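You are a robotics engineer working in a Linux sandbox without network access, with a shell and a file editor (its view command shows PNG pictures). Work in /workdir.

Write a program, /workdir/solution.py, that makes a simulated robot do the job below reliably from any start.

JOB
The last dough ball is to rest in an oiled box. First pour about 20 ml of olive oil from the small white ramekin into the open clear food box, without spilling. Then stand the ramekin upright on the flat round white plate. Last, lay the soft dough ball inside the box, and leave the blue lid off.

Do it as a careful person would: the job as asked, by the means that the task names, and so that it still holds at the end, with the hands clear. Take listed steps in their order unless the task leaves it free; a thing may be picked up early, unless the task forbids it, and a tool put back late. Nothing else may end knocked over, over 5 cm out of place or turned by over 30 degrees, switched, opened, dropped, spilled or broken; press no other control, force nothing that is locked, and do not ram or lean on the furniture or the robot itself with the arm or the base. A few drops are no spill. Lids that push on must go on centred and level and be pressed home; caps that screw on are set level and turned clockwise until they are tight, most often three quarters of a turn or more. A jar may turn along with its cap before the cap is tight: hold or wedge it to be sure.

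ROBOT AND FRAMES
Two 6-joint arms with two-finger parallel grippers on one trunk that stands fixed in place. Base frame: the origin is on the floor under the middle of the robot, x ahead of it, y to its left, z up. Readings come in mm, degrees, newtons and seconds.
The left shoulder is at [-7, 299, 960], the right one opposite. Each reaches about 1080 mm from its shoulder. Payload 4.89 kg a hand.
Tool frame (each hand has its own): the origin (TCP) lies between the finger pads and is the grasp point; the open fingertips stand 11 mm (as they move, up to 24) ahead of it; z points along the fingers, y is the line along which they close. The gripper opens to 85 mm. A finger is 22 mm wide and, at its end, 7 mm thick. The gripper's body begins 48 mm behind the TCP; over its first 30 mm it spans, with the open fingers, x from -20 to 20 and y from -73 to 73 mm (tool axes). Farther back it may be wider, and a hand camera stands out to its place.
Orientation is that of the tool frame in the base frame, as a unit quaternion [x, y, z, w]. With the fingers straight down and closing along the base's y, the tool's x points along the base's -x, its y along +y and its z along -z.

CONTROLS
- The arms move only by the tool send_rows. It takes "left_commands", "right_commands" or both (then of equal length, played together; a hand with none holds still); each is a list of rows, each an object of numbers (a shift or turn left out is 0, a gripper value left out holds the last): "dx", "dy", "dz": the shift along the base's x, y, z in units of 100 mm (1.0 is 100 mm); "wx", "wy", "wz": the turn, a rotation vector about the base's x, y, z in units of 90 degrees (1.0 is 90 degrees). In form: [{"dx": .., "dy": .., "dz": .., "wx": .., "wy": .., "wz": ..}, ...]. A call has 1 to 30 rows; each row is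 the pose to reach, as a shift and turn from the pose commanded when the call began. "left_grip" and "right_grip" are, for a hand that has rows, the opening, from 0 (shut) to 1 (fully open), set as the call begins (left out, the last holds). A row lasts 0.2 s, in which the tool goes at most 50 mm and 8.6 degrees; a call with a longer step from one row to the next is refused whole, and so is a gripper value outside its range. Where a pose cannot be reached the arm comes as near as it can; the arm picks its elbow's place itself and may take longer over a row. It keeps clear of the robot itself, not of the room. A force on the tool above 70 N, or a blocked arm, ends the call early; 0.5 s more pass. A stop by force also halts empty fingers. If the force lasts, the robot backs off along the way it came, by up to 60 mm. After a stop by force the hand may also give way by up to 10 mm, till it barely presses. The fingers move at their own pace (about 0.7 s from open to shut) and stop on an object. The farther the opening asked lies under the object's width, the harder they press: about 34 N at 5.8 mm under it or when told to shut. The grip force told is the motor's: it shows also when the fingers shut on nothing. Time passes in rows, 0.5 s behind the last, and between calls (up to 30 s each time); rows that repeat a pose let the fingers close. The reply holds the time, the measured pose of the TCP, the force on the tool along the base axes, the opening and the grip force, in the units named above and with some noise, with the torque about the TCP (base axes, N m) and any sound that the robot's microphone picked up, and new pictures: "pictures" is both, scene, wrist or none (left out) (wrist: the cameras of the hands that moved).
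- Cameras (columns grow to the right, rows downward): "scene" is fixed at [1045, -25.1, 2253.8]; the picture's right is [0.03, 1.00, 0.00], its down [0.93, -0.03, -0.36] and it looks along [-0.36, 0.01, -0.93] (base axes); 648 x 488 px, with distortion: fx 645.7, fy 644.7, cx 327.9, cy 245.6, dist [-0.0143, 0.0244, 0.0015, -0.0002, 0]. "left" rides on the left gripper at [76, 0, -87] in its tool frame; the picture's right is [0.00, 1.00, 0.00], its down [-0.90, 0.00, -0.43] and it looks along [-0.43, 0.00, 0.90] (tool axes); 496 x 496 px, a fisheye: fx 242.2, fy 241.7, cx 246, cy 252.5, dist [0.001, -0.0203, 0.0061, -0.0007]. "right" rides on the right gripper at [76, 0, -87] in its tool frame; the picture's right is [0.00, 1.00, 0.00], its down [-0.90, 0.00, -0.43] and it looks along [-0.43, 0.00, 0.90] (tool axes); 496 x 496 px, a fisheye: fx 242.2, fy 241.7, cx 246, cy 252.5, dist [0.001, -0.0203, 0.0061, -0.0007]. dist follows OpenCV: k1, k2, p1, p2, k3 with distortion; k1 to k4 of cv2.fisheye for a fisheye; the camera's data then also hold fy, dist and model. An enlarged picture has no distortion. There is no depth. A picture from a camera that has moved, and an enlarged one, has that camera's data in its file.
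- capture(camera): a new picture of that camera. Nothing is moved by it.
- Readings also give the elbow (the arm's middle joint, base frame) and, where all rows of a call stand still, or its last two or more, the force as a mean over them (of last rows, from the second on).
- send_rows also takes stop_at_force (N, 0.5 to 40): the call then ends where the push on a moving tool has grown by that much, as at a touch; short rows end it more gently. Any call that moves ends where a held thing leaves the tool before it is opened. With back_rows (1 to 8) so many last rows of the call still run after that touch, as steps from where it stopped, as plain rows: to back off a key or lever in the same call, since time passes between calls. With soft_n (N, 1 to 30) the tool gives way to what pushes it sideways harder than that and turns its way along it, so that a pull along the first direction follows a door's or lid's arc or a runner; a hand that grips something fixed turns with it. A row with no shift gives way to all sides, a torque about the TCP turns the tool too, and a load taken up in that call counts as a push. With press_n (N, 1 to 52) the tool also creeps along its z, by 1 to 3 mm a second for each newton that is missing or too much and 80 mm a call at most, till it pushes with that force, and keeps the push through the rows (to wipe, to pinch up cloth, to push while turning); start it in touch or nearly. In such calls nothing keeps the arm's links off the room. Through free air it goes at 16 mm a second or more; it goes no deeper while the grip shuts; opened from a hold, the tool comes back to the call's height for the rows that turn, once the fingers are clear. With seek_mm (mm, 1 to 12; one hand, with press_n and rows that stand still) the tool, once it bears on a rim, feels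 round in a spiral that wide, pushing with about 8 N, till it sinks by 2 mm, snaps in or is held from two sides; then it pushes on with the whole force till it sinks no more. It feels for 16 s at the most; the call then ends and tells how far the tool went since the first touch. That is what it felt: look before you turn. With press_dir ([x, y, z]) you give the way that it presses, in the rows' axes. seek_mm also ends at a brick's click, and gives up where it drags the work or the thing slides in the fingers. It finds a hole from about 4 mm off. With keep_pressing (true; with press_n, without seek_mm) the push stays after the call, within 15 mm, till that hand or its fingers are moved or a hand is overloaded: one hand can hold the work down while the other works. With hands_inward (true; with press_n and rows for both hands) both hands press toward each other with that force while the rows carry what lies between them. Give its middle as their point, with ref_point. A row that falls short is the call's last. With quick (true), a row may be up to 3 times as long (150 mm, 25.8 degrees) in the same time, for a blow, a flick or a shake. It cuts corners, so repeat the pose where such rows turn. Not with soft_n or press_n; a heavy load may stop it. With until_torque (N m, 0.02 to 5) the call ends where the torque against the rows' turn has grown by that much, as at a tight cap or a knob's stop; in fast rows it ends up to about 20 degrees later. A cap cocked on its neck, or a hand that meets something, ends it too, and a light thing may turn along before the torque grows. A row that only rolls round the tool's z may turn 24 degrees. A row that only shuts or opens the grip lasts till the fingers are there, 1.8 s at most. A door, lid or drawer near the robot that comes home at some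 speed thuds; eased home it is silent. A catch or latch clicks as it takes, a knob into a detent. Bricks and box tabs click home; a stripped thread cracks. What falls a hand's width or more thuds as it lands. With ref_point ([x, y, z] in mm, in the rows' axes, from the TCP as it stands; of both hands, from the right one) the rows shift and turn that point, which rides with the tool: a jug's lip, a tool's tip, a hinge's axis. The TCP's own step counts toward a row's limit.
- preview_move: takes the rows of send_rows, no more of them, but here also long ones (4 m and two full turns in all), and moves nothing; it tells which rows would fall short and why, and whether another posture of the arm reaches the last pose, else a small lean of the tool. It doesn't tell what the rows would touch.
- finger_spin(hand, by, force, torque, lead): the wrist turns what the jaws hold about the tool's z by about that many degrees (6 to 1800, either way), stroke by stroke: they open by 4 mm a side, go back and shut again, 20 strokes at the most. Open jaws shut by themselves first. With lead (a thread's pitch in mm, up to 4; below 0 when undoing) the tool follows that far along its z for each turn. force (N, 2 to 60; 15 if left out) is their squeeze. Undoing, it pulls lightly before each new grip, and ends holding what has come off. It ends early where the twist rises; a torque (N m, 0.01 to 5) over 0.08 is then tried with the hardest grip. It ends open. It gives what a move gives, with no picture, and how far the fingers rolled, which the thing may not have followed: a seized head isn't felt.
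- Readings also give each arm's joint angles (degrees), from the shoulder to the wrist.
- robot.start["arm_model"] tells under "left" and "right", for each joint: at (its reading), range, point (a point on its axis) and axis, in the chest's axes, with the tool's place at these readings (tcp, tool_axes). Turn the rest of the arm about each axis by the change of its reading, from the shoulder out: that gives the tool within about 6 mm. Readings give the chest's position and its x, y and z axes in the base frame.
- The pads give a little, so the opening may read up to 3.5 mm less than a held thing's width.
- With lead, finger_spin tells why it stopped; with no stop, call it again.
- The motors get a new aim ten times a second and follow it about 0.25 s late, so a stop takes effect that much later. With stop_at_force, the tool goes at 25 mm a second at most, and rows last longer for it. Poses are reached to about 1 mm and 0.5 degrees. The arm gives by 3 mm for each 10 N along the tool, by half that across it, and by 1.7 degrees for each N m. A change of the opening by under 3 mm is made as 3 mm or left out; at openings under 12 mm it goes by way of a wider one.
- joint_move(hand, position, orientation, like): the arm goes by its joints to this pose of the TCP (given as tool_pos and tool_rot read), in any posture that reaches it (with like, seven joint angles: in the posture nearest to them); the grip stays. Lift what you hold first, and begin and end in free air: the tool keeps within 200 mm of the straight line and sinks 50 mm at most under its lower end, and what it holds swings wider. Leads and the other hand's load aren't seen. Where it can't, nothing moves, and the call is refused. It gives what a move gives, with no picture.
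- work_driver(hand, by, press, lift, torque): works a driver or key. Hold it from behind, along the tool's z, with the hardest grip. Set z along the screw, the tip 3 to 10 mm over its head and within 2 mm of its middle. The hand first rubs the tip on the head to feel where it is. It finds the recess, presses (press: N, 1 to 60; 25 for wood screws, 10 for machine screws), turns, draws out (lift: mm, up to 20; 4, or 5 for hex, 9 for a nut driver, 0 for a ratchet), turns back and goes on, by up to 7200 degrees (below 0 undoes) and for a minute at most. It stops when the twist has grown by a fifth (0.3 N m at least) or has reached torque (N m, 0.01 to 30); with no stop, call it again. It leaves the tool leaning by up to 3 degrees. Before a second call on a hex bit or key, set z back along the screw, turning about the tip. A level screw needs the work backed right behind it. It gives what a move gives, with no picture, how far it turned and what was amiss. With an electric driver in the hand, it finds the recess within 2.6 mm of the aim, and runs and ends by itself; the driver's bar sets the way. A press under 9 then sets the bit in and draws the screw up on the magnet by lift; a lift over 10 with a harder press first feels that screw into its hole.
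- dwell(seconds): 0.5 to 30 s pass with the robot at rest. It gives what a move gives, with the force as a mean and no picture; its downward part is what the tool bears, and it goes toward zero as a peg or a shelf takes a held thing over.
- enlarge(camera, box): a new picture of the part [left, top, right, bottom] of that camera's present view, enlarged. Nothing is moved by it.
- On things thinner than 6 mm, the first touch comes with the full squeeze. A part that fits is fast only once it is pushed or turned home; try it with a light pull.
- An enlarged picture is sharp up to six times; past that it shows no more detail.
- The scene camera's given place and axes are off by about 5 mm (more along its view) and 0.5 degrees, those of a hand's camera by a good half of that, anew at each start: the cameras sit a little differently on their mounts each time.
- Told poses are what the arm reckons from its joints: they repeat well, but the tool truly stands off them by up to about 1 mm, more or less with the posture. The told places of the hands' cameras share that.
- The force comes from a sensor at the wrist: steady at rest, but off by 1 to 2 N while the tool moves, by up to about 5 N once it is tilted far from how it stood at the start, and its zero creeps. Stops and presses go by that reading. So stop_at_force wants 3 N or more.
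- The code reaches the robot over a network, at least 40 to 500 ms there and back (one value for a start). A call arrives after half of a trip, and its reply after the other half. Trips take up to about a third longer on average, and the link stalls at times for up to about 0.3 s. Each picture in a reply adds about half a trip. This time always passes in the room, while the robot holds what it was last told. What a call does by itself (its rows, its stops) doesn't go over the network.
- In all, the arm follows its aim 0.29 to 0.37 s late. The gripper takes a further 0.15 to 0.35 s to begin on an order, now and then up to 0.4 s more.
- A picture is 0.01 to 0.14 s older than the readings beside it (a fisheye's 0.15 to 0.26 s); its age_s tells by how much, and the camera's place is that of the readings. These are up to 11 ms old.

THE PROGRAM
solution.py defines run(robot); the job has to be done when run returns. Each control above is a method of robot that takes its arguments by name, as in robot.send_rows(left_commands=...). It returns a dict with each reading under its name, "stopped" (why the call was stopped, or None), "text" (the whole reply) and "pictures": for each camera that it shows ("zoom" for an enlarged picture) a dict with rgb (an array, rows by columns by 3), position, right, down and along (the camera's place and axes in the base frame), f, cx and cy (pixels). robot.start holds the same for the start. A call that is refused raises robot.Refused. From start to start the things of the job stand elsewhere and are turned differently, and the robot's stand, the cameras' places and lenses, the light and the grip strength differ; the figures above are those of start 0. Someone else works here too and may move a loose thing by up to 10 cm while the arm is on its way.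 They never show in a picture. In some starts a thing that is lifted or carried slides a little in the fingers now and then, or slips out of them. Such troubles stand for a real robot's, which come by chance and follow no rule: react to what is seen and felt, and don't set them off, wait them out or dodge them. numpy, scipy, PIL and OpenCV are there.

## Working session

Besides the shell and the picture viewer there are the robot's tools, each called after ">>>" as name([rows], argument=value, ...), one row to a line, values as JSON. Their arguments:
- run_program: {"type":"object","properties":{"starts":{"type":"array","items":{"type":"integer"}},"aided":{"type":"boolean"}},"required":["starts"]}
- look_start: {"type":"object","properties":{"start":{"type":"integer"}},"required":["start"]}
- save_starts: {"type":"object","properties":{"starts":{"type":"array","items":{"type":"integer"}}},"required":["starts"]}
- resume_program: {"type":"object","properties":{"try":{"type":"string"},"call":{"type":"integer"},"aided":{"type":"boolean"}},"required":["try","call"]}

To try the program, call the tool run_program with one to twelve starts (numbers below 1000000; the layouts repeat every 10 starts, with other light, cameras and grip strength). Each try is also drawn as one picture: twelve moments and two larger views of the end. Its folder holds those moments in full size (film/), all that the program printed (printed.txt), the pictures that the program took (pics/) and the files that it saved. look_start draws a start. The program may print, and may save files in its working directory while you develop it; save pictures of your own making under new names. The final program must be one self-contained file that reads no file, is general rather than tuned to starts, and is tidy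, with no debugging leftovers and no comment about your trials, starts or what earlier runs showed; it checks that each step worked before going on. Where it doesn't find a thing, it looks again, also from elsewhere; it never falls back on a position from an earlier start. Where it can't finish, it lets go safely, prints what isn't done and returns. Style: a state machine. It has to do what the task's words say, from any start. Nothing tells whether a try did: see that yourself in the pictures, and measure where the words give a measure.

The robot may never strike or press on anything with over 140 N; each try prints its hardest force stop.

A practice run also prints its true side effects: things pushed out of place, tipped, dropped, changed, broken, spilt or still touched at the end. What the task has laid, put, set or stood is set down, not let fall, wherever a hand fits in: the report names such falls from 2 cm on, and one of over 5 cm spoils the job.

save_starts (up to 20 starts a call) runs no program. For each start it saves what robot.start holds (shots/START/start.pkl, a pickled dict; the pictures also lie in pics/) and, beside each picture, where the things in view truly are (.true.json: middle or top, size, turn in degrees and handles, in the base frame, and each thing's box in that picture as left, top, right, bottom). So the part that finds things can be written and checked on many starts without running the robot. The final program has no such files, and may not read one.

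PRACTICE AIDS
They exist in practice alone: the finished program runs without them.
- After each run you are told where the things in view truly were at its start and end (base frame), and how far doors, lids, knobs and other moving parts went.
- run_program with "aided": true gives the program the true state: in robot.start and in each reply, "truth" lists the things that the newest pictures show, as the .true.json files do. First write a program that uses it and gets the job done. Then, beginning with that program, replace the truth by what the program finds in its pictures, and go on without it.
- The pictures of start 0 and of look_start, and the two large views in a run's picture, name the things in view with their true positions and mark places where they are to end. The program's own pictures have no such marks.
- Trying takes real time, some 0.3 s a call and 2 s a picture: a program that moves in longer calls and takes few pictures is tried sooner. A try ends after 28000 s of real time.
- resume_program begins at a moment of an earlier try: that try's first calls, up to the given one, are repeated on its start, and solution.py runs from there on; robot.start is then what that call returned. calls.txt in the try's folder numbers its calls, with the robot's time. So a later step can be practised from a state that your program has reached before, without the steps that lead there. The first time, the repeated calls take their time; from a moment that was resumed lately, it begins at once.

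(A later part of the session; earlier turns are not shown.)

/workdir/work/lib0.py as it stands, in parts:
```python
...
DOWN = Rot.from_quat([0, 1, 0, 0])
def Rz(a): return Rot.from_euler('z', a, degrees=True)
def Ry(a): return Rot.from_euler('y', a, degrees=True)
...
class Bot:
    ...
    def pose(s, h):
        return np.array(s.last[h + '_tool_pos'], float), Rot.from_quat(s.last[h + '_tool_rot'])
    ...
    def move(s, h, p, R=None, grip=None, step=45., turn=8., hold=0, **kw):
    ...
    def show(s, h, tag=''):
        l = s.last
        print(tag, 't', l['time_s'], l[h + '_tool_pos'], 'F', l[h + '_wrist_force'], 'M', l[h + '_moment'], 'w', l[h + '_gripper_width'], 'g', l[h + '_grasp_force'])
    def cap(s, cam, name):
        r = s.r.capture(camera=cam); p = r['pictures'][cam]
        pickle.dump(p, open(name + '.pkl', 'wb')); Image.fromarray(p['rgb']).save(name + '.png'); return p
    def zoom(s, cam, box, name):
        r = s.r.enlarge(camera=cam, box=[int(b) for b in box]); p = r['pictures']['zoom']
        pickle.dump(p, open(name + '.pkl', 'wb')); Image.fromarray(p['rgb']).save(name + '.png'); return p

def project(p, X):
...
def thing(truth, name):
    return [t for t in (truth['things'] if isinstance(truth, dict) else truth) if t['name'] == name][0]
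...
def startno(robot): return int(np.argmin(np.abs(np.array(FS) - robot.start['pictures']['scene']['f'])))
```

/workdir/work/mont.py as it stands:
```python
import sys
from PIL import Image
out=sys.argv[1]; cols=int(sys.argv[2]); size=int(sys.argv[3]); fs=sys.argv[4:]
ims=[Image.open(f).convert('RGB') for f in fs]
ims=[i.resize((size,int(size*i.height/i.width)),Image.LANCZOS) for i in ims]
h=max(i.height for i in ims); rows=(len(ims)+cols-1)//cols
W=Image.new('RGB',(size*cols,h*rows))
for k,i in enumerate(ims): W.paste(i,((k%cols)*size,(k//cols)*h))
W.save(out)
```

View /workdir/work/a.png

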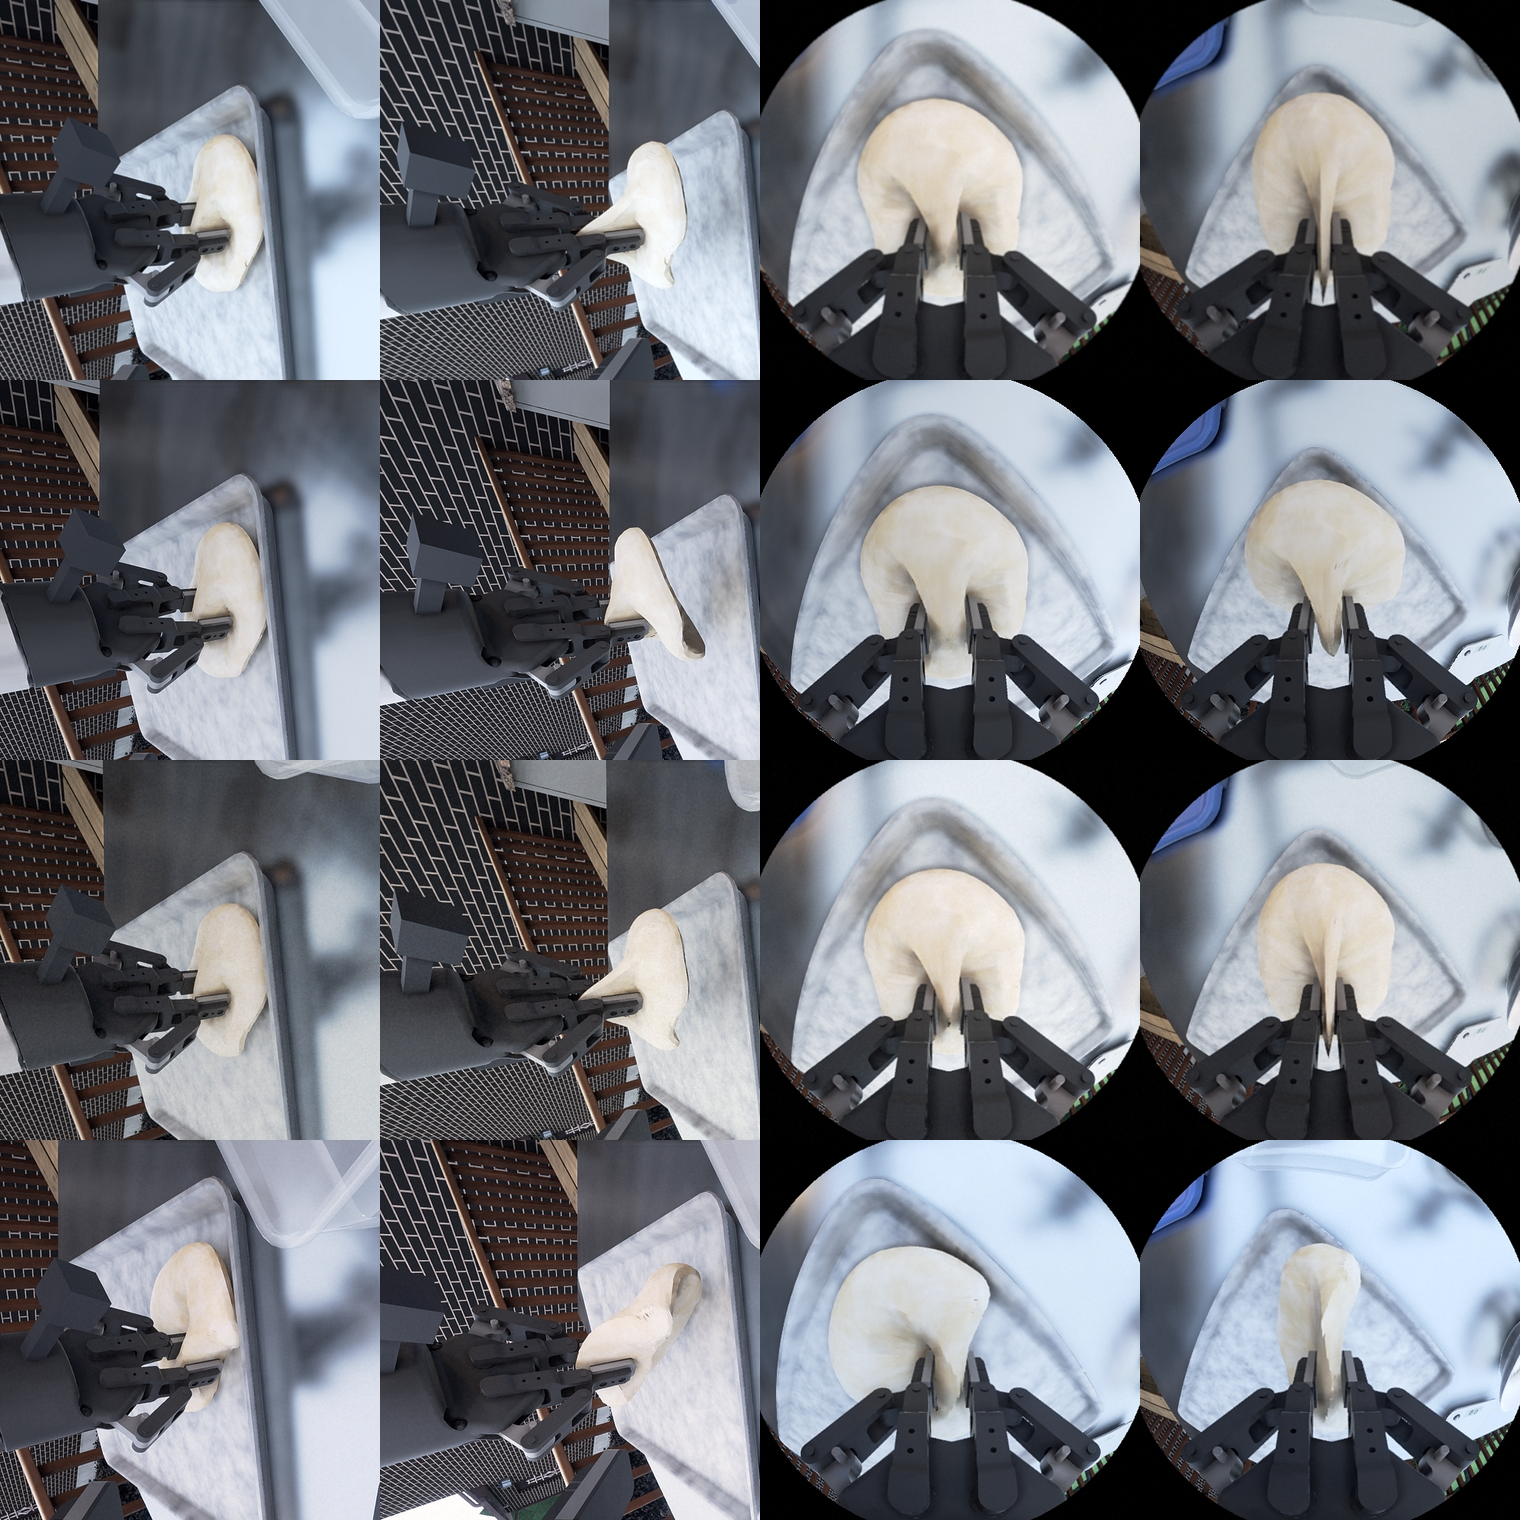

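```bash
cd /workdir; cat work/lib0.py > solution.py; cat >> solution.py <<'EOF'

def run(robot):
    b = Bot(robot)
    T = robot.start['truth']
    ram = np.array(thing(T, 'oil ramekin')['centre']); bx = np.array(thing(T, 'food box')['centre'])
    def sh(t): b.show('left', t); print('    mean', b.last.get('left_mean force'))
    def dw(n=1, s=3):
        for i in range(n):
            b.last = robot.dwell(seconds=s); print('   dwell', b.last['time_s'], b.last['left_mean force'], b.last['left_moment'], b.last['right_mean force'])
    az = -30
    u = Rz(az).apply([1, 0, 0])
    R0 = Rz(az + 90) * DOWN
    rim = np.r_[ram[:2], 946]
    g = rim + 41.5 * u + [0, 0, 4]
    b.move('left', g + [0, 0, 80], R0, grip=30)
    def lz(n, X, w=90):
        p = b.cap('left', 'l' + n); c = project(p, X); b.zoom('left', [c[0]-w, c[1]-w, c[0]+w, c[1]+w], 'lz' + n)
    def rz(n, X, w=70):
        p = b.cap('right', 'r' + n); c = project(p, X); b.zoom('right', [c[0]-w, c[1]-w, c[0]+w, c[1]+w], 'rz' + n)
    lz('pre', rim)
    dw(3)
    b.move('left', g, R0, step=15, hold=2); sh('down')
    b.move('left', g, R0, grip=0, hold=6); sh('shut')
    lz('grip', rim, 130)
    b.move('left', g + [0, 0, 30], R0, step=5, hold=2); sh('lift'); print(thing(b.last['truth'], 'oil ramekin'))
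    lz('lift', rim + [0, 0, 30], 130)
    dw(3)
    lipoff = R0.inv().apply(rim - 43 * u - g)
    lip = np.r_[bx[:2], 1025]
    b.move('left', g + [0, 0, 80], R0, step=10)
    b.move('right', bx + [-60, -210, 120], Rz(60) * Ry(-45) * Rz(180) * DOWN)
    def at(th, **kw):
        R = Rot.from_rotvec(-th * np.cross([0, 0, 1], u), degrees=True) * R0
        return b.move('left', lip - R.apply(lipoff), R, **kw)
    at(0, step=15); dw(4)
    lz('0', b.pose('left')[0] - 41 * u, 130); rz('0', lip)
    for th in (20, 35, 45): at(th, turn=3)
    for th in (48, 51, 54, 57, 60, 63):
        at(th, turn=1); print(th); dw(2, 2)
        if th in (51, 57, 63):
            lz('t%d' % th, lip, 100); rz('t%d' % th, lip)
    for th in (45, 30, 15, 0): at(th, turn=3)
    dw(4)
    lz('1', b.pose('left')[0] - 41 * u, 130); rz('1', bx - [0, 0, 30], 90)
    r = robot.capture(camera='left'); print(r['truth']); print(r['text'])
EOF
```

```text
(no output)
```

>>> run_program(starts=[0], aided=true)

```text
start 0: the program ran to its end; ended at 139 s after 73 calls; force stops 0; side effects: oil dish is still touched; picture: runs/005_start0/film.png
truly, at the start (base frame, mm): oil ramekin middle [679.0, 12.0, 923.0], turned 70.0 degrees; food box middle [607.0, -184.0, 934.0], turned -2.0 degrees; side plate middle [650.0, 230.0, 910.0], turned -90.0 degrees; dough ball middle [885.0, -229.0, 917.0]
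truly, at the end (base frame, mm): oil ramekin middle [647.0, -207.0, 1001.0], turned 60.0 degrees; food box middle [607.0, -184.0, 934.0], turned -2.0 degrees; side plate middle [650.0, 230.0, 910.0], turned -90.0 degrees; dough ball middle [885.0, -229.0, 917.0]; lid middle [650.0, -450.0, 918.0], turned -90.0 degrees; baking tray middle [1037.0, -268.0, 913.0], turned -41.0 degrees
-2.69] [-0.09, -0.08, -0.01] [0.1, 0.24, 0.03]
   dwell 48.1 [-0.02, 0.2, -2.13] [-0.05, -0.06, 0.01] [2.8, -1.27, -0.45]
   dwell 51.8 [-0.03, 0.21, -2.15] [-0.06, -0.06, 0.01] [2.77, -1.25, -0.41]
   dwell 55.7 [-0.05, 0.2, -2.17] [-0.08, -0.09, 0.01] [2.75, -1.26, -0.4]
   dwell 59.4 [-0.08, 0.23, -2.19] [-0.05, -0.07, 0.0] [2.77, -1.25, -0.4]
48
   dwell 71.6 [-0.76, 1.46, -4.68] [-0.16, -0.28, -0.13] [3.03, -1.15, -0.37]
   dwell 74.3 [-0.73, 1.46, -4.67] [-0.17, -0.29, -0.12] [3.04, -1.2, -0.35]
51
   dwell 78.5 [-1.11, 1.53, -5.11] [-0.19, -0.39, -0.12] [3.02, -1.19, -0.42]
   dwell 81.2 [-1.1, 1.56, -5.09] [-0.18, -0.37, -0.12] [3.02, -1.17, -0.44]
54
   dwell 87.2 [-0.97, 0.94, -4.81] [-0.1, -0.34, -0.07] [3.01, -1.2, -0.39]
   dwell 90.0 [-0.97, 0.95, -4.81] [-0.1, -0.34, -0.07] [3.04, -1.19, -0.42]
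57
   dwell 94.1 [-0.9, 1.11, -4.92] [-0.11, -0.34, -0.1] [3.01, -1.22, -0.46]
   dwell 96.8 [-0.9, 1.12, -4.92] [-0.13, -0.36, -0.11] [3.01, -1.18, -0.47]
60
   dwell 102.7 [-0.94, 1.19, -5.08] [-0.12, -0.36, -0.11] [3.0, -1.21, -0.52]
   dwell 105.5 [-0.96, 1.22, -5.06] [-0.14, -0.39, -0.11] [3.01, -1.19, -0.5]
63
   dwell 109.8 [-0.45, 1.08, -5.44] [-0.12, -0.34, -0.12] [3.01, -1.23, -0.49]
   dwell 112.5 [-0.44, 1.08, -5.45] [-0.13, -0.35, -0.15] [3.01, -1.23, -0.5]
   dwell 125.6 [0.15, 0.63, -2.58] [-0.11, -0.08, -0.02] [3.07, -1.24, -0.37]
   dwell 129.3 [0.15, 0.6, -2.59] [-0.11, -0.08, -0.01] [3.1, -1.25, -0.4]
   dwell 133.0 [0.14, 0.58, -2.55] [-0.12, -0.09, -0.02] [3.11, -1.23, -0.4]
   dwell 136.8 [0.13, 0.59, -2.54] [-0.1, -0.07, -0.02] [3.06, -1.19, -0.38]
[{'name': 'oil ramekin', 'centre': [647.0, -207.0, 1001.0], 'size': [90.0, 88.0, 46.0], 'yaw': 60.0, 'tilt': 10, 'foot_top_z': [971.0, 1032.0]}, {'name': 'food box', 'centre': [607.0, -184.0, 934.0], 'size': [182.0, 157.0, 68.0], 'yaw': -2.0, 'tilt': 0, 'foot_top_z': [900.0, 968.0]}, {'name': 'side plate', 'centre': [650.0, 230.0, 910.0], 'size': [200.0, 197.0, 20.0], 'yaw': -90.0, 'tilt': 0, 'foot_top_z': [900.0, 920.0]}, {'name': 'dough ball', 'centre': [885.0, -229.0, 917.0], 'corners': [[953.0, -244.0, 911.0], [888.0, -157.0, 911.0], [819.0, -255.0, 911.0], [869.0, -299.0, 911.0]], 'top_z': 938.0}, {'name': 'lid', 'centre': [650.0, -450.0, 918.0], 'size': [190.0, 165.0, 17.0], 'yaw': -90.0, 'tilt': 0, 'foot_top_z': [910.0, 927.0]}, {'name': 'baking tray', 'centre': [1037.0, -268.0, 913.0], 'size': [470.0, 340.0, 26.0], 'yaw': -41.0, 'tilt': 0, 'foot_top_z': [900.0, 926.0]}]
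taken
```

```bash
cd /workdir/runs/005_start0; head -22 printed.txt | cut -c1-200; python3 ../../work/mont.py ../../work/a.png 4 380 lzpre.png lzgrip.png lzlift.png lz0.png lzt51.png lzt57.png lzt63.png lz1.png rz0.png rzt51.png rzt63.png rz1.png
```

```text
   dwell 7.4 [-0.65, 0.24, -0.42] [-0.06, -0.08, 0.0] [0.09, 0.12, 0.01]
   dwell 11.1 [-0.67, 0.26, -0.42] [-0.05, -0.11, 0.0] [0.08, 0.16, 0.04]
   dwell 14.8 [-0.65, 0.28, -0.38] [-0.05, -0.11, -0.01] [0.1, 0.17, 0.08]
down t 17.2 [714.7, -8.6, 950.2] F [0.4, -0.6, 0.0] M [0.07, 0.07, 0.0] w 30.0 g 0.1
    mean [0.16, -0.4, -0.1]
shut t 19.4 [714.3, -8.2, 950.7] F [-0.1, 1.5, 3.3] M [0.16, 0.48, -0.04] w 7.2 g 34.0
    mean [-0.3, 1.2, 2.95]
lift t 22.7 [715.2, -9.3, 978.9] F [0.1, 0.3, -2.8] M [-0.09, -0.06, -0.01] w 6.7 g 33.4
    mean [-0.07, 0.17, -2.73]
{'name': 'oil ramekin', 'centre': [680.0, 10.0, 949.0], 'size': [90.0, 88.0, 46.0], 'yaw': 71.0, 'tilt': 4, 'foot_top_z': [923.0, 976.0]}
   dwell 27.3 [-0.12, 0.19, -2.74] [-0.1, -0.12, -0.01] [0.09, 0.23, 0.0]
   dwell 31.0 [-0.11, 0.19, -2.73] [-0.08, -0.07, -0.01] [0.08, 0.26, 0.04]
   dwell 34.8 [-0.13, 0.2, -2.69] [-0.09, -0.08, -0.01] [0.1, 0.24, 0.03]
   dwell 48.1 [-0.02, 0.2, -2.13] [-0.05, -0.06, 0.01] [2.8, -1.27, -0.45]
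   dwell 51.8 [-0.03, 0.21, -2.15] [-0.06, -0.06, 0.01] [2.77, -1.25, -0.41]
   dwell 55.7 [-0.05, 0.2, -2.17] [-0.08, -0.09, 0.01] [2.75, -1.26, -0.4]
   dwell 59.4 [-0.08, 0.23, -2.19] [-0.05, -0.07, 0.0] [2.77, -1.25, -0.4]
48
   dwell 71.6 [-0.76, 1.46, -4.68] [-0.16, -0.28, -0.13] [3.03, -1.15, -0.37]
   dwell 74.3 [-0.73, 1.46, -4.67] [-0.17, -0.29, -0.12] [3.04, -1.2, -0.35]
51
   dwell 78.5 [-1.11, 1.53, -5.11] [-0.19, -0.39, -0.12] [3.02, -1.19, -0.42]
```

View /workdir/work/a.png

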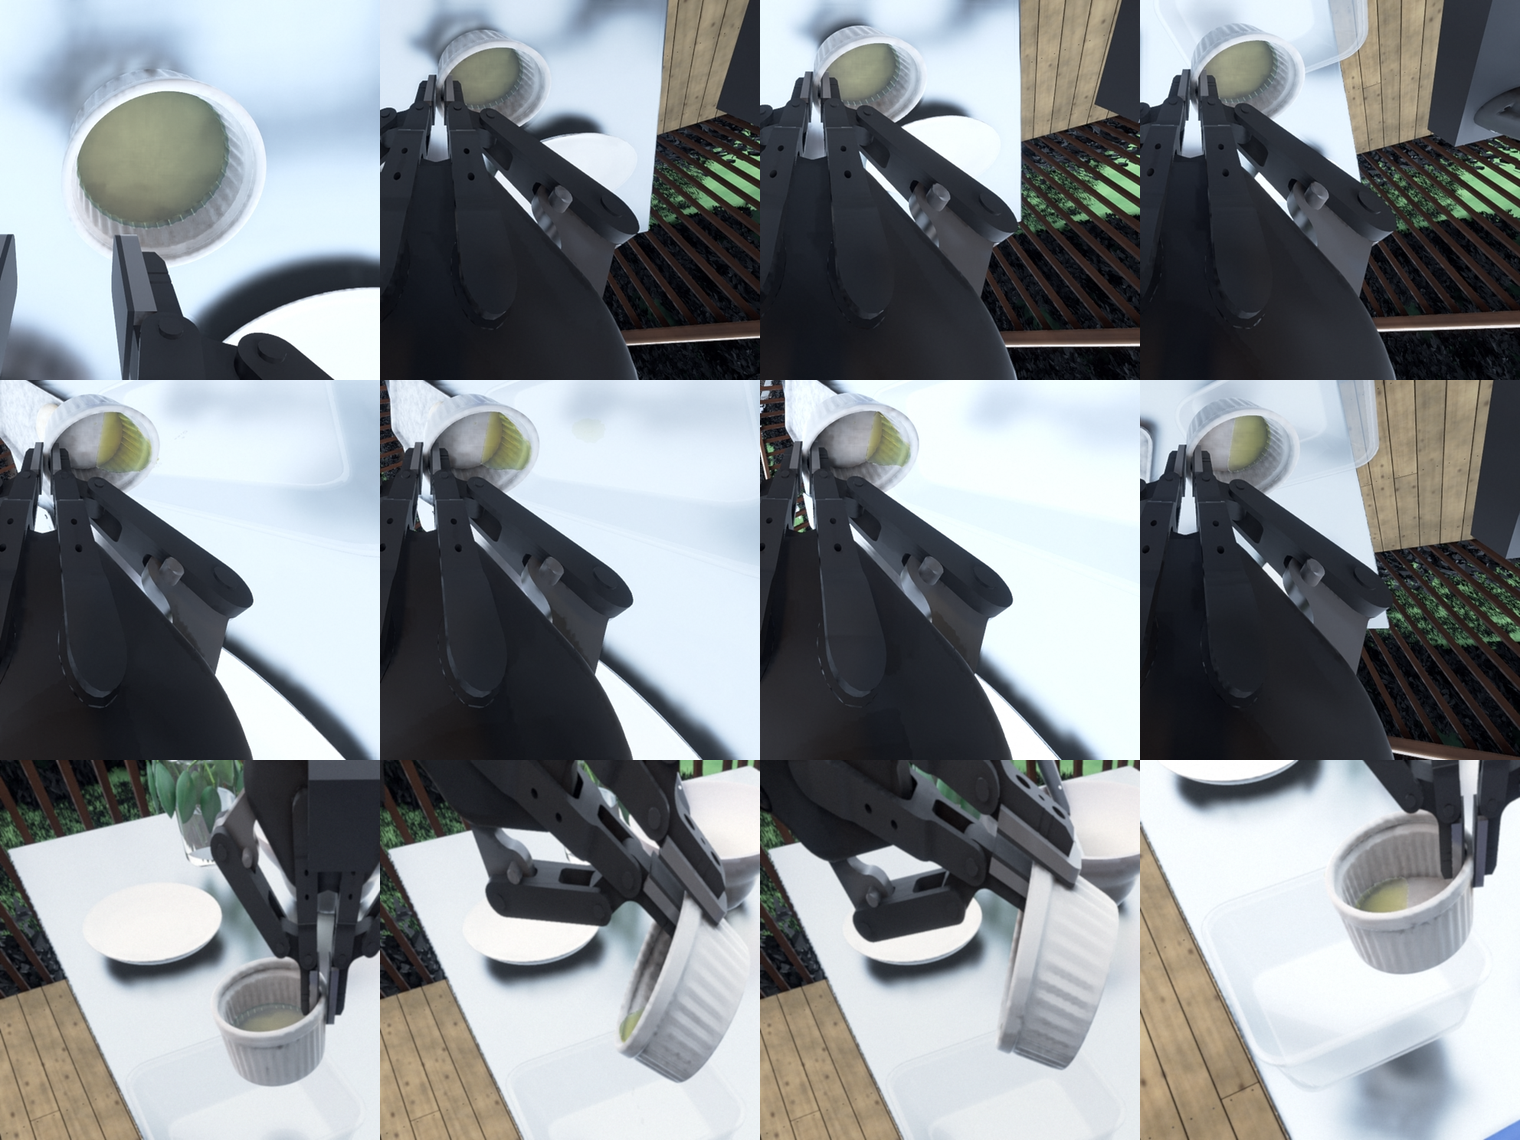

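```bash
cd /workdir; cat >> work/lib0.py <<'EOF'
CAMP = np.array([76., 0, -87]); CAMA = np.array([-0.43, 0, 0.903])
def zoom_on(b, cam, X, r, name, p=None):
    if p is None: p = b.r.capture(camera=cam)['pictures'][cam]
    d = np.asarray(X, float) - p['position']; d /= np.linalg.norm(d)
    e1 = np.cross(d, p['down']); e1 /= np.linalg.norm(e1); e2 = np.cross(d, e1)
    a = np.linspace(0, 2*np.pi, 24)[:, None]
    q = project(p, X + r * (np.cos(a) * e1 + np.sin(a) * e2))
    lo, hi = q.min(0), q.max(0)
    z = b.zoom(cam, [max(lo[0],0), max(lo[1],0), min(hi[0],p['rgb'].shape[1]), min(hi[1],p['rgb'].shape[0])], name)
    return z
def look(b, h, X, dist, R):
    return b.move(h, X - R.apply(CAMP + CAMA * dist), R, hold=2)
EOF
cat work/lib0.py > solution.py; cat >> solution.py <<'EOF'

def run(robot):
    b = Bot(robot)
    k = startno(robot)
    T = robot.start['truth']
    ram = np.array(thing(T, 'oil ramekin')['centre']); bx = np.array(thing(T, 'food box')['centre'])
    c = np.r_[ram[:2], 930]
    b.move('right', [450, -400, 1250])
    for i, (yaw, tilt) in enumerate([(0, 25.5), (0, 0), (0, -15), (70, 0), (-70, 0), (-140, 0)] if k == 0 else [(0, 25.5), (0, 0), (70, 0)]):
        look(b, 'left', c, 190, Rz(yaw) * Ry(-tilt) * Ry(2*tilt) * DOWN)
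        z = zoom_on(b, 'left', c, 56, 'v%d' % i); print(z['f'], z['cx'], z['cy'], z['position'] - c, z['along'])
EOF
```

```text
(no output)
```

>>> run_program(starts=[0,1,2,3,4,5,6,7,10,11], aided=true)

```text
start 0: the program ran to its end; ended at 24 s after 19 calls; force stops 0; side effects: none; picture: runs/006_start0/film.png
truly, at the start (base frame, mm): oil ramekin middle [679.0, 12.0, 923.0], turned 70.0 degrees; food box middle [607.0, -184.0, 934.0], turned -2.0 degrees; side plate middle [650.0, 230.0, 910.0], turned -90.0 degrees; dough ball middle [885.0, -229.0, 917.0]
truly, at the end (base frame, mm): oil ramekin middle [679.0, 12.0, 923.0], turned 70.0 degrees; food box middle [607.0, -184.0, 934.0], turned -2.0 degrees; side plate middle [650.0, 230.0, 910.0], turned -90.0 degrees; dough ball middle [885.0, -229.0, 917.0]; flour bowl middle [935.0, 204.0, 940.0], turned -90.0 degrees; basil sprig middle [812.0, 363.0, 997.0], turned -111.0 degrees; serving spoon middle [931.0, 249.0, 955.0], turned -87.0 degrees; lid middle [650.0, -450.0, 918.0], turned -90.0 degrees; basil sprig middle [770.0, 426.0, 989.0], turned -85.0 degrees; basil sprig middle [877.0, 393.0, 986.0], turned -92.0 degrees; wide glass middle [825.0, 416.0, 950.0], turned -90.0 degrees
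truly, parts that move: kitchen scale tare button slides from 0 (shut) to 2 (open) mm: -0 at the start, -0 to -0 on the way, -0 at the end
819.7 251.6 242.0 [-1.000e+00  1.000e-01  1.898e+02] [-1.8e-03 -6.0e-04 -1.0e+00]
813.8 245.8 247.8 [-82.3  -0.5 170.7] [ 0.433  -0.0027 -0.9014]
820.5 247.8 245.8 [-1.236e+02 -1.000e-01  1.449e+02] [ 0.6466 -0.0011 -0.7628]
819.0 255.2 245.8 [-28.8 -77.6 170.8] [ 0.1472  0.4074 -0.9013]
819.7 251.6 246.0 [-29.1  76.2 171.4] [ 0.152  -0.3991 -0.9043]
816.1 249.8 249.6 [ 63.2  52.1 170.8] [-0.3349 -0.2736 -0.9017]

start 1: the program ran to its end; ended at 10 s after 10 calls; force stops 0; side effects: none; picture: runs/006_start1/film.png
truly, at the start (base frame, mm): oil ramekin middle [590.0, 100.0, 923.0], turned -90.0 degrees; food box middle [535.0, -72.0, 934.0], turned 76.0 degrees; side plate middle [563.0, 269.0, 910.0], turned -83.0 degrees; dough ball middle [835.0, -179.0, 917.0]; lid middle [600.0, -400.0, 918.0], turned -90.0 degrees; basil sprig middle [762.0, 413.0, 997.0], turned -111.0 degrees
truly, at the end (base frame, mm): oil ramekin middle [590.0, 100.0, 923.0], turned -90.0 degrees; food box middle [535.0, -72.0, 934.0], turned 76.0 degrees; side plate middle [563.0, 269.0, 910.0], turned -83.0 degrees; dough ball middle [835.0, -179.0, 917.0]; flour bowl middle [885.0, 254.0, 940.0], turned -90.0 degrees; basil sprig middle [762.0, 413.0, 997.0], turned -111.0 degrees; lid middle [600.0, -400.0, 918.0], turned -90.0 degrees; serving spoon middle [881.0, 299.0, 955.0], turned -87.0 degrees; basil sprig middle [827.0, 443.0, 986.0], turned -92.0 degrees; wide glass middle [775.0, 466.0, 950.0], turned -90.0 degrees
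812.4 253.4 247.8 [ -0.6   0.3 189.6] [ 0.0012  0.0012 -1.    ]
813.1 249.6 251.6 [-81.8  -0.2 171.5] [ 4.323e-01 -4.000e-04 -9.018e-01]
813.8 244.0 247.8 [-27.5 -76.9 171.2] [ 0.1503  0.4011 -0.9036]

start 2: the program ran to its end; ended at 10 s after 10 calls; force stops 0; side effects: none; picture: runs/006_start2/film.png
truly, at the start (base frame, mm): oil ramekin middle [666.0, 70.0, 923.0], turned -66.0 degrees; food box middle [653.0, -129.0, 934.0], turned -33.0 degrees; side plate middle [645.0, 308.0, 910.0], turned -90.0 degrees; dough ball middle [935.0, -229.0, 917.0]
truly, at the end (base frame, mm): oil ramekin middle [666.0, 70.0, 923.0], turned -66.0 degrees; food box middle [653.0, -129.0, 934.0], turned -33.0 degrees; side plate middle [645.0, 308.0, 910.0], turned -90.0 degrees; dough ball middle [935.0, -229.0, 917.0]; basil sprig middle [862.0, 363.0, 997.0], turned -111.0 degrees; flour bowl middle [985.0, 204.0, 940.0], turned -90.0 degrees; serving spoon middle [981.0, 249.0, 955.0], turned -87.0 degrees; basil sprig middle [820.0, 426.0, 989.0], turned -85.0 degrees; lid middle [700.0, -450.0, 918.0], turned -90.0 degrees; basil sprig middle [927.0, 393.0, 986.0], turned -92.0 degrees; wide glass middle [875.0, 416.0, 950.0], turned -90.0 degrees; basil sprig middle [853.0, 454.0, 999.0], turned -103.0 degrees
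813.1 253.6 244.0 [ -1.3   0.5 189. ] [ 8.0e-04  1.8e-03 -1.0e+00]
819.7 251.6 246.0 [-82.1   0.  172. ] [ 4.277e-01 -3.000e-04 -9.039e-01]
812.4 255.2 247.8 [-28.7 -76.4 171.3] [ 0.1449  0.4034 -0.9035]

start 3: the program ran to its end; ended at 14 s after 10 calls; force stops 0; side effects: none; picture: runs/006_start3/film.png
truly, at the start (base frame, mm): oil ramekin middle [736.0, 69.0, 923.0], turned 163.0 degrees; food box middle [686.0, -149.0, 934.0], turned 82.0 degrees; side plate middle [632.0, 326.0, 910.0], turned 87.0 degrees; dough ball middle [935.0, -279.0, 917.0]; basil sprig middle [820.0, 376.0, 989.0], turned -85.0 degrees; lid middle [700.0, -500.0, 918.0], turned -90.0 degrees; basil sprig middle [862.0, 313.0, 997.0], turned -111.0 degrees; basil sprig middle [853.0, 404.0, 999.0], turned -103.0 degrees
truly, at the end (base frame, mm): oil ramekin middle [736.0, 69.0, 923.0], turned 163.0 degrees; food box middle [686.0, -149.0, 934.0], turned 82.0 degrees; side plate middle [632.0, 326.0, 910.0], turned 87.0 degrees; dough ball middle [935.0, -279.0, 917.0]; basil sprig middle [862.0, 313.0, 997.0], turned -111.0 degrees; flour bowl middle [985.0, 154.0, 940.0], turned -90.0 degrees; serving spoon middle [981.0, 199.0, 955.0], turned -87.0 degrees; basil sprig middle [820.0, 376.0, 989.0], turned -85.0 degrees; basil sprig middle [927.0, 343.0, 986.0], turned -92.0 degrees; wide glass middle [875.0, 366.0, 950.0], turned -90.0 degrees; basil sprig middle [853.0, 404.0, 999.0], turned -103.0 degrees; basil sprig middle [923.0, 393.0, 995.0], turned -92.0 degrees; kitchen scale tare button middle [1144.0, 25.0, 919.0], slid to -0.0 (shut 0.0, open 2.0); lid middle [700.0, -500.0, 918.0], turned -90.0 degrees
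truly, parts that move: kitchen scale tare button slides from 0 (shut) to 2 (open) mm: -0 at the start, -0 to -0 on the way, -0 at the end
874.3 308.8 168.7 [-25.1  11.7 203.6] [ 0.0387  0.0014 -0.9993]
813.1 249.6 244.0 [-81.1   0.4 170.9] [ 0.4233 -0.0035 -0.906 ]
819.7 251.6 249.6 [-27.3 -78.2 171.1] [ 0.1424  0.4107 -0.9006]

start 4: the program ran to its end; ended at 14 s after 10 calls; force stops 0; side effects: none; picture: runs/006_start4/film.png
truly, at the start (base frame, mm): oil ramekin middle [682.0, 78.0, 923.0], turned 179.0 degrees; food box middle [591.0, -130.0, 934.0], turned -54.0 degrees; side plate middle [580.0, 417.0, 910.0], turned 174.0 degrees; dough ball middle [885.0, -179.0, 917.0]; lid middle [650.0, -400.0, 918.0], turned -90.0 degrees; basil sprig middle [812.0, 413.0, 997.0], turned -111.0 degrees; basil sprig middle [770.0, 476.0, 989.0], turned -85.0 degrees
truly, at the end (base frame, mm): oil ramekin middle [682.0, 78.0, 923.0], turned 179.0 degrees; food box middle [591.0, -130.0, 934.0], turned -54.0 degrees; side plate middle [580.0, 417.0, 910.0], turned 174.0 degrees; dough ball middle [885.0, -179.0, 917.0]; flour bowl middle [935.0, 254.0, 940.0], turned -90.0 degrees; basil sprig middle [812.0, 413.0, 997.0], turned -111.0 degrees; serving spoon middle [931.0, 299.0, 955.0], turned -87.0 degrees; lid middle [650.0, -400.0, 918.0], turned -90.0 degrees; basil sprig middle [770.0, 476.0, 989.0], turned -85.0 degrees; wide glass middle [825.0, 466.0, 950.0], turned -90.0 degrees; kitchen scale tare button middle [1094.0, 125.0, 919.0], slid to -0.0 (shut 0.0, open 2.0)
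truly, parts that move: kitchen scale tare button slides from 0 (shut) to 2 (open) mm: -0 at the start, -0 to -0 on the way, -0 at the end
810.9 260.9 247.8 [ -0.9   0.9 189.3] [ 0.004   0.0045 -1.    ]
813.8 251.6 247.8 [-81.8   0.2 171.2] [ 4.299e-01 -2.000e-04 -9.029e-01]
812.4 253.4 255.3 [-27.7 -75.8 170.9] [ 0.1468  0.4059 -0.9021]

start 5: the program ran to its end; ended at 12 s after 10 calls; force stops 0; side effects: none; picture: runs/006_start5/film.png
truly, at the start (base frame, mm): oil ramekin middle [715.0, 61.0, 923.0], turned -57.0 degrees; food box middle [641.0, -173.0, 934.0], turned 168.0 degrees; side plate middle [641.0, 320.0, 910.0], turned 6.0 degrees; dough ball middle [935.0, -179.0, 917.0]; lid middle [700.0, -400.0, 918.0], turned -90.0 degrees
truly, at the end (base frame, mm): oil ramekin middle [715.0, 61.0, 923.0], turned -57.0 degrees; food box middle [641.0, -173.0, 934.0], turned 168.0 degrees; side plate middle [641.0, 320.0, 910.0], turned 6.0 degrees; dough ball middle [935.0, -179.0, 917.0]; flour bowl middle [985.0, 254.0, 940.0], turned -90.0 degrees; basil sprig middle [862.0, 413.0, 997.0], turned -111.0 degrees; lid middle [700.0, -400.0, 918.0], turned -90.0 degrees; basil sprig middle [820.0, 476.0, 989.0], turned -85.0 degrees; basil sprig middle [927.0, 443.0, 986.0], turned -92.0 degrees; kitchen scale tare button middle [1144.0, 125.0, 919.0], slid to -0.0 (shut 0.0, open 2.0); wide glass middle [875.0, 466.0, 950.0], turned -90.0 degrees
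truly, parts that move: kitchen scale tare button slides from 0 (shut) to 2 (open) mm: -0 at the start, -0 to -0 on the way, -0 at the end
841.8 271.3 210.7 [-11.6   3.9 195.6] [ 1.870e-02  5.000e-04 -9.999e-01]
813.8 251.6 247.8 [-81.9   0.5 171.2] [ 0.43   -0.0018 -0.9029]
819.0 255.2 249.8 [-28.8 -76.3 171.7] [ 0.1481  0.4014 -0.9038]

start 6: the program ran to its end; ended at 12 s after 10 calls; force stops 0; side effects: none; picture: runs/006_start6/film.png
truly, at the start (base frame, mm): oil ramekin middle [642.0, -6.0, 923.0], turned 94.0 degrees; food box middle [639.0, -205.0, 934.0], turned 79.0 degrees; side plate middle [607.0, 240.0, 910.0], turned 89.0 degrees; dough ball middle [885.0, -229.0, 917.0]; lid middle [650.0, -450.0, 918.0], turned -90.0 degrees
truly, at the end (base frame, mm): oil ramekin middle [642.0, -6.0, 923.0], turned 94.0 degrees; food box middle [639.0, -205.0, 934.0], turned 79.0 degrees; side plate middle [607.0, 240.0, 910.0], turned 89.0 degrees; dough ball middle [885.0, -229.0, 917.0]; flour bowl middle [935.0, 204.0, 940.0], turned -90.0 degrees; lid middle [650.0, -450.0, 918.0], turned -90.0 degrees; basil sprig middle [812.0, 363.0, 997.0], turned -111.0 degrees; serving spoon middle [931.0, 249.0, 955.0], turned -87.0 degrees
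truly, parts that move: kitchen scale tare button slides from 0 (shut) to 2 (open) mm: -0 at the start, -0 to -0 on the way, -0 at the end
819.0 255.2 245.8 [ -0.3   1.6 189.8] [-0.002  -0.0025 -1.    ]
819.0 255.2 245.8 [-82.6   0.2 171.5] [ 0.4297  0.0022 -0.903 ]
819.0 255.2 249.8 [-27.7 -76.8 171.1] [ 0.1424  0.4065 -0.9025]

start 7: the program ran to its end; ended at 14 s after 10 calls; force stops 0; side effects: none; picture: runs/006_start7/film.png
truly, at the start (base frame, mm): oil ramekin middle [615.0, -43.0, 923.0], turned 78.0 degrees; food box middle [547.0, -254.0, 934.0], turned 10.0 degrees; side plate middle [527.0, 199.0, 910.0], turned 96.0 degrees; dough ball middle [835.0, -279.0, 917.0]
truly, at the end (base frame, mm): oil ramekin middle [615.0, -43.0, 923.0], turned 78.0 degrees; food box middle [547.0, -254.0, 934.0], turned 10.0 degrees; side plate middle [527.0, 199.0, 910.0], turned 96.0 degrees; dough ball middle [835.0, -279.0, 917.0]; flour bowl middle [885.0, 154.0, 940.0], turned -90.0 degrees; lid middle [600.0, -500.0, 918.0], turned -90.0 degrees; basil sprig middle [762.0, 313.0, 997.0], turned -111.0 degrees; serving spoon middle [881.0, 199.0, 955.0], turned -87.0 degrees; basil sprig middle [720.0, 376.0, 989.0], turned -85.0 degrees; basil sprig middle [827.0, 343.0, 986.0], turned -92.0 degrees; kitchen scale tare button middle [1044.0, 25.0, 919.0], slid to -0.0 (shut 0.0, open 2.0)
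truly, parts that move: kitchen scale tare button slides from 0 (shut) to 2 (open) mm: -0 at the start, -0 to -0 on the way, -0 at the end
816.1 249.8 249.6 [ -0.4   0.5 189.5] [ 0.0011 -0.0032 -1.    ]
819.7 253.4 242.0 [-83.3   0.3 171.7] [ 0.43    0.0011 -0.9028]
819.0 255.2 245.8 [-28.9 -77.  171.1] [ 0.1474  0.4038 -0.9029]

start 10: the program ran to its end; ended at 11 s after 10 calls; force stops 0; side effects: none; picture: runs/006_start10/film.png
truly, at the start (base frame, mm): oil ramekin middle [679.0, 12.0, 923.0], turned 70.0 degrees; food box middle [607.0, -184.0, 934.0], turned -2.0 degrees; side plate middle [650.0, 230.0, 910.0], turned -90.0 degrees; dough ball middle [885.0, -229.0, 917.0]; lid middle [650.0, -450.0, 918.0], turned -90.0 degrees
truly, at the end (base frame, mm): oil ramekin middle [679.0, 12.0, 923.0], turned 70.0 degrees; food box middle [607.0, -184.0, 934.0], turned -2.0 degrees; side plate middle [650.0, 230.0, 910.0], turned -90.0 degrees; dough ball middle [885.0, -229.0, 917.0]; flour bowl middle [935.0, 204.0, 940.0], turned -90.0 degrees; basil sprig middle [812.0, 363.0, 997.0], turned -111.0 degrees; serving spoon middle [931.0, 249.0, 955.0], turned -87.0 degrees; lid middle [650.0, -450.0, 918.0], turned -90.0 degrees; basil sprig middle [770.0, 426.0, 989.0], turned -85.0 degrees; basil sprig middle [877.0, 393.0, 986.0], turned -92.0 degrees; kitchen scale tare button middle [1094.0, 75.0, 919.0], slid to -0.0 (shut 0.0, open 2.0); wide glass middle [825.0, 416.0, 950.0], turned -90.0 degrees
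truly, parts that move: kitchen scale tare button slides from 0 (shut) to 2 (open) mm: -0 at the start, -0 to -0 on the way, -0 at the end
813.1 249.6 244.0 [ -1.    0.  189.1] [ 4.0e-04 -1.8e-03 -1.0e+00]
819.7 251.6 246.0 [-83.   -0.4 171.2] [ 0.434   0.0041 -0.901 ]
819.7 251.6 242.0 [-28.2 -77.1 172.1] [ 0.1439  0.3993 -0.9054]

start 11: the program ran to its end; ended at 13 s after 10 calls; force stops 0; side effects: none; picture: runs/006_start11/film.png
truly, at the start (base frame, mm): oil ramekin middle [590.0, 100.0, 923.0], turned -90.0 degrees; food box middle [535.0, -72.0, 934.0], turned 76.0 degrees; side plate middle [563.0, 269.0, 910.0], turned -83.0 degrees; dough ball middle [835.0, -179.0, 917.0]; lid middle [600.0, -400.0, 918.0], turned -90.0 degrees
truly, at the end (base frame, mm): oil ramekin middle [590.0, 100.0, 923.0], turned -90.0 degrees; food box middle [535.0, -72.0, 934.0], turned 76.0 degrees; side plate middle [563.0, 269.0, 910.0], turned -83.0 degrees; dough ball middle [835.0, -179.0, 917.0]; flour bowl middle [885.0, 254.0, 940.0], turned -90.0 degrees; basil sprig middle [762.0, 413.0, 997.0], turned -111.0 degrees; lid middle [600.0, -400.0, 918.0], turned -90.0 degrees; serving spoon middle [881.0, 299.0, 955.0], turned -87.0 degrees; basil sprig middle [720.0, 476.0, 989.0], turned -85.0 degrees; basil sprig middle [827.0, 443.0, 986.0], turned -92.0 degrees; wide glass middle [775.0, 466.0, 950.0], turned -90.0 degrees
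truly, parts that move: kitchen scale tare button slides from 0 (shut) to 2 (open) mm: -0 at the start, -0 to -0 on the way, -0 at the end
813.1 249.6 251.6 [ 6.000e-01 -1.000e-01  1.898e+02] [-0.0012 -0.0015 -1.    ]
819.7 251.6 249.6 [-81.8   0.7 172.1] [ 0.4292 -0.0025 -0.9032]
816.1 249.8 246.0 [-27.2 -78.1 170.4] [ 0.1443  0.4078 -0.9016]
```

```bash
cd /workdir/runs/; python3 ../work/mont.py ../work/a.png 3 496 006_start0/v{0,1,2}.png 006_start{1,2,3,4,7,10}/v1.png
```

```text
(no output)
```

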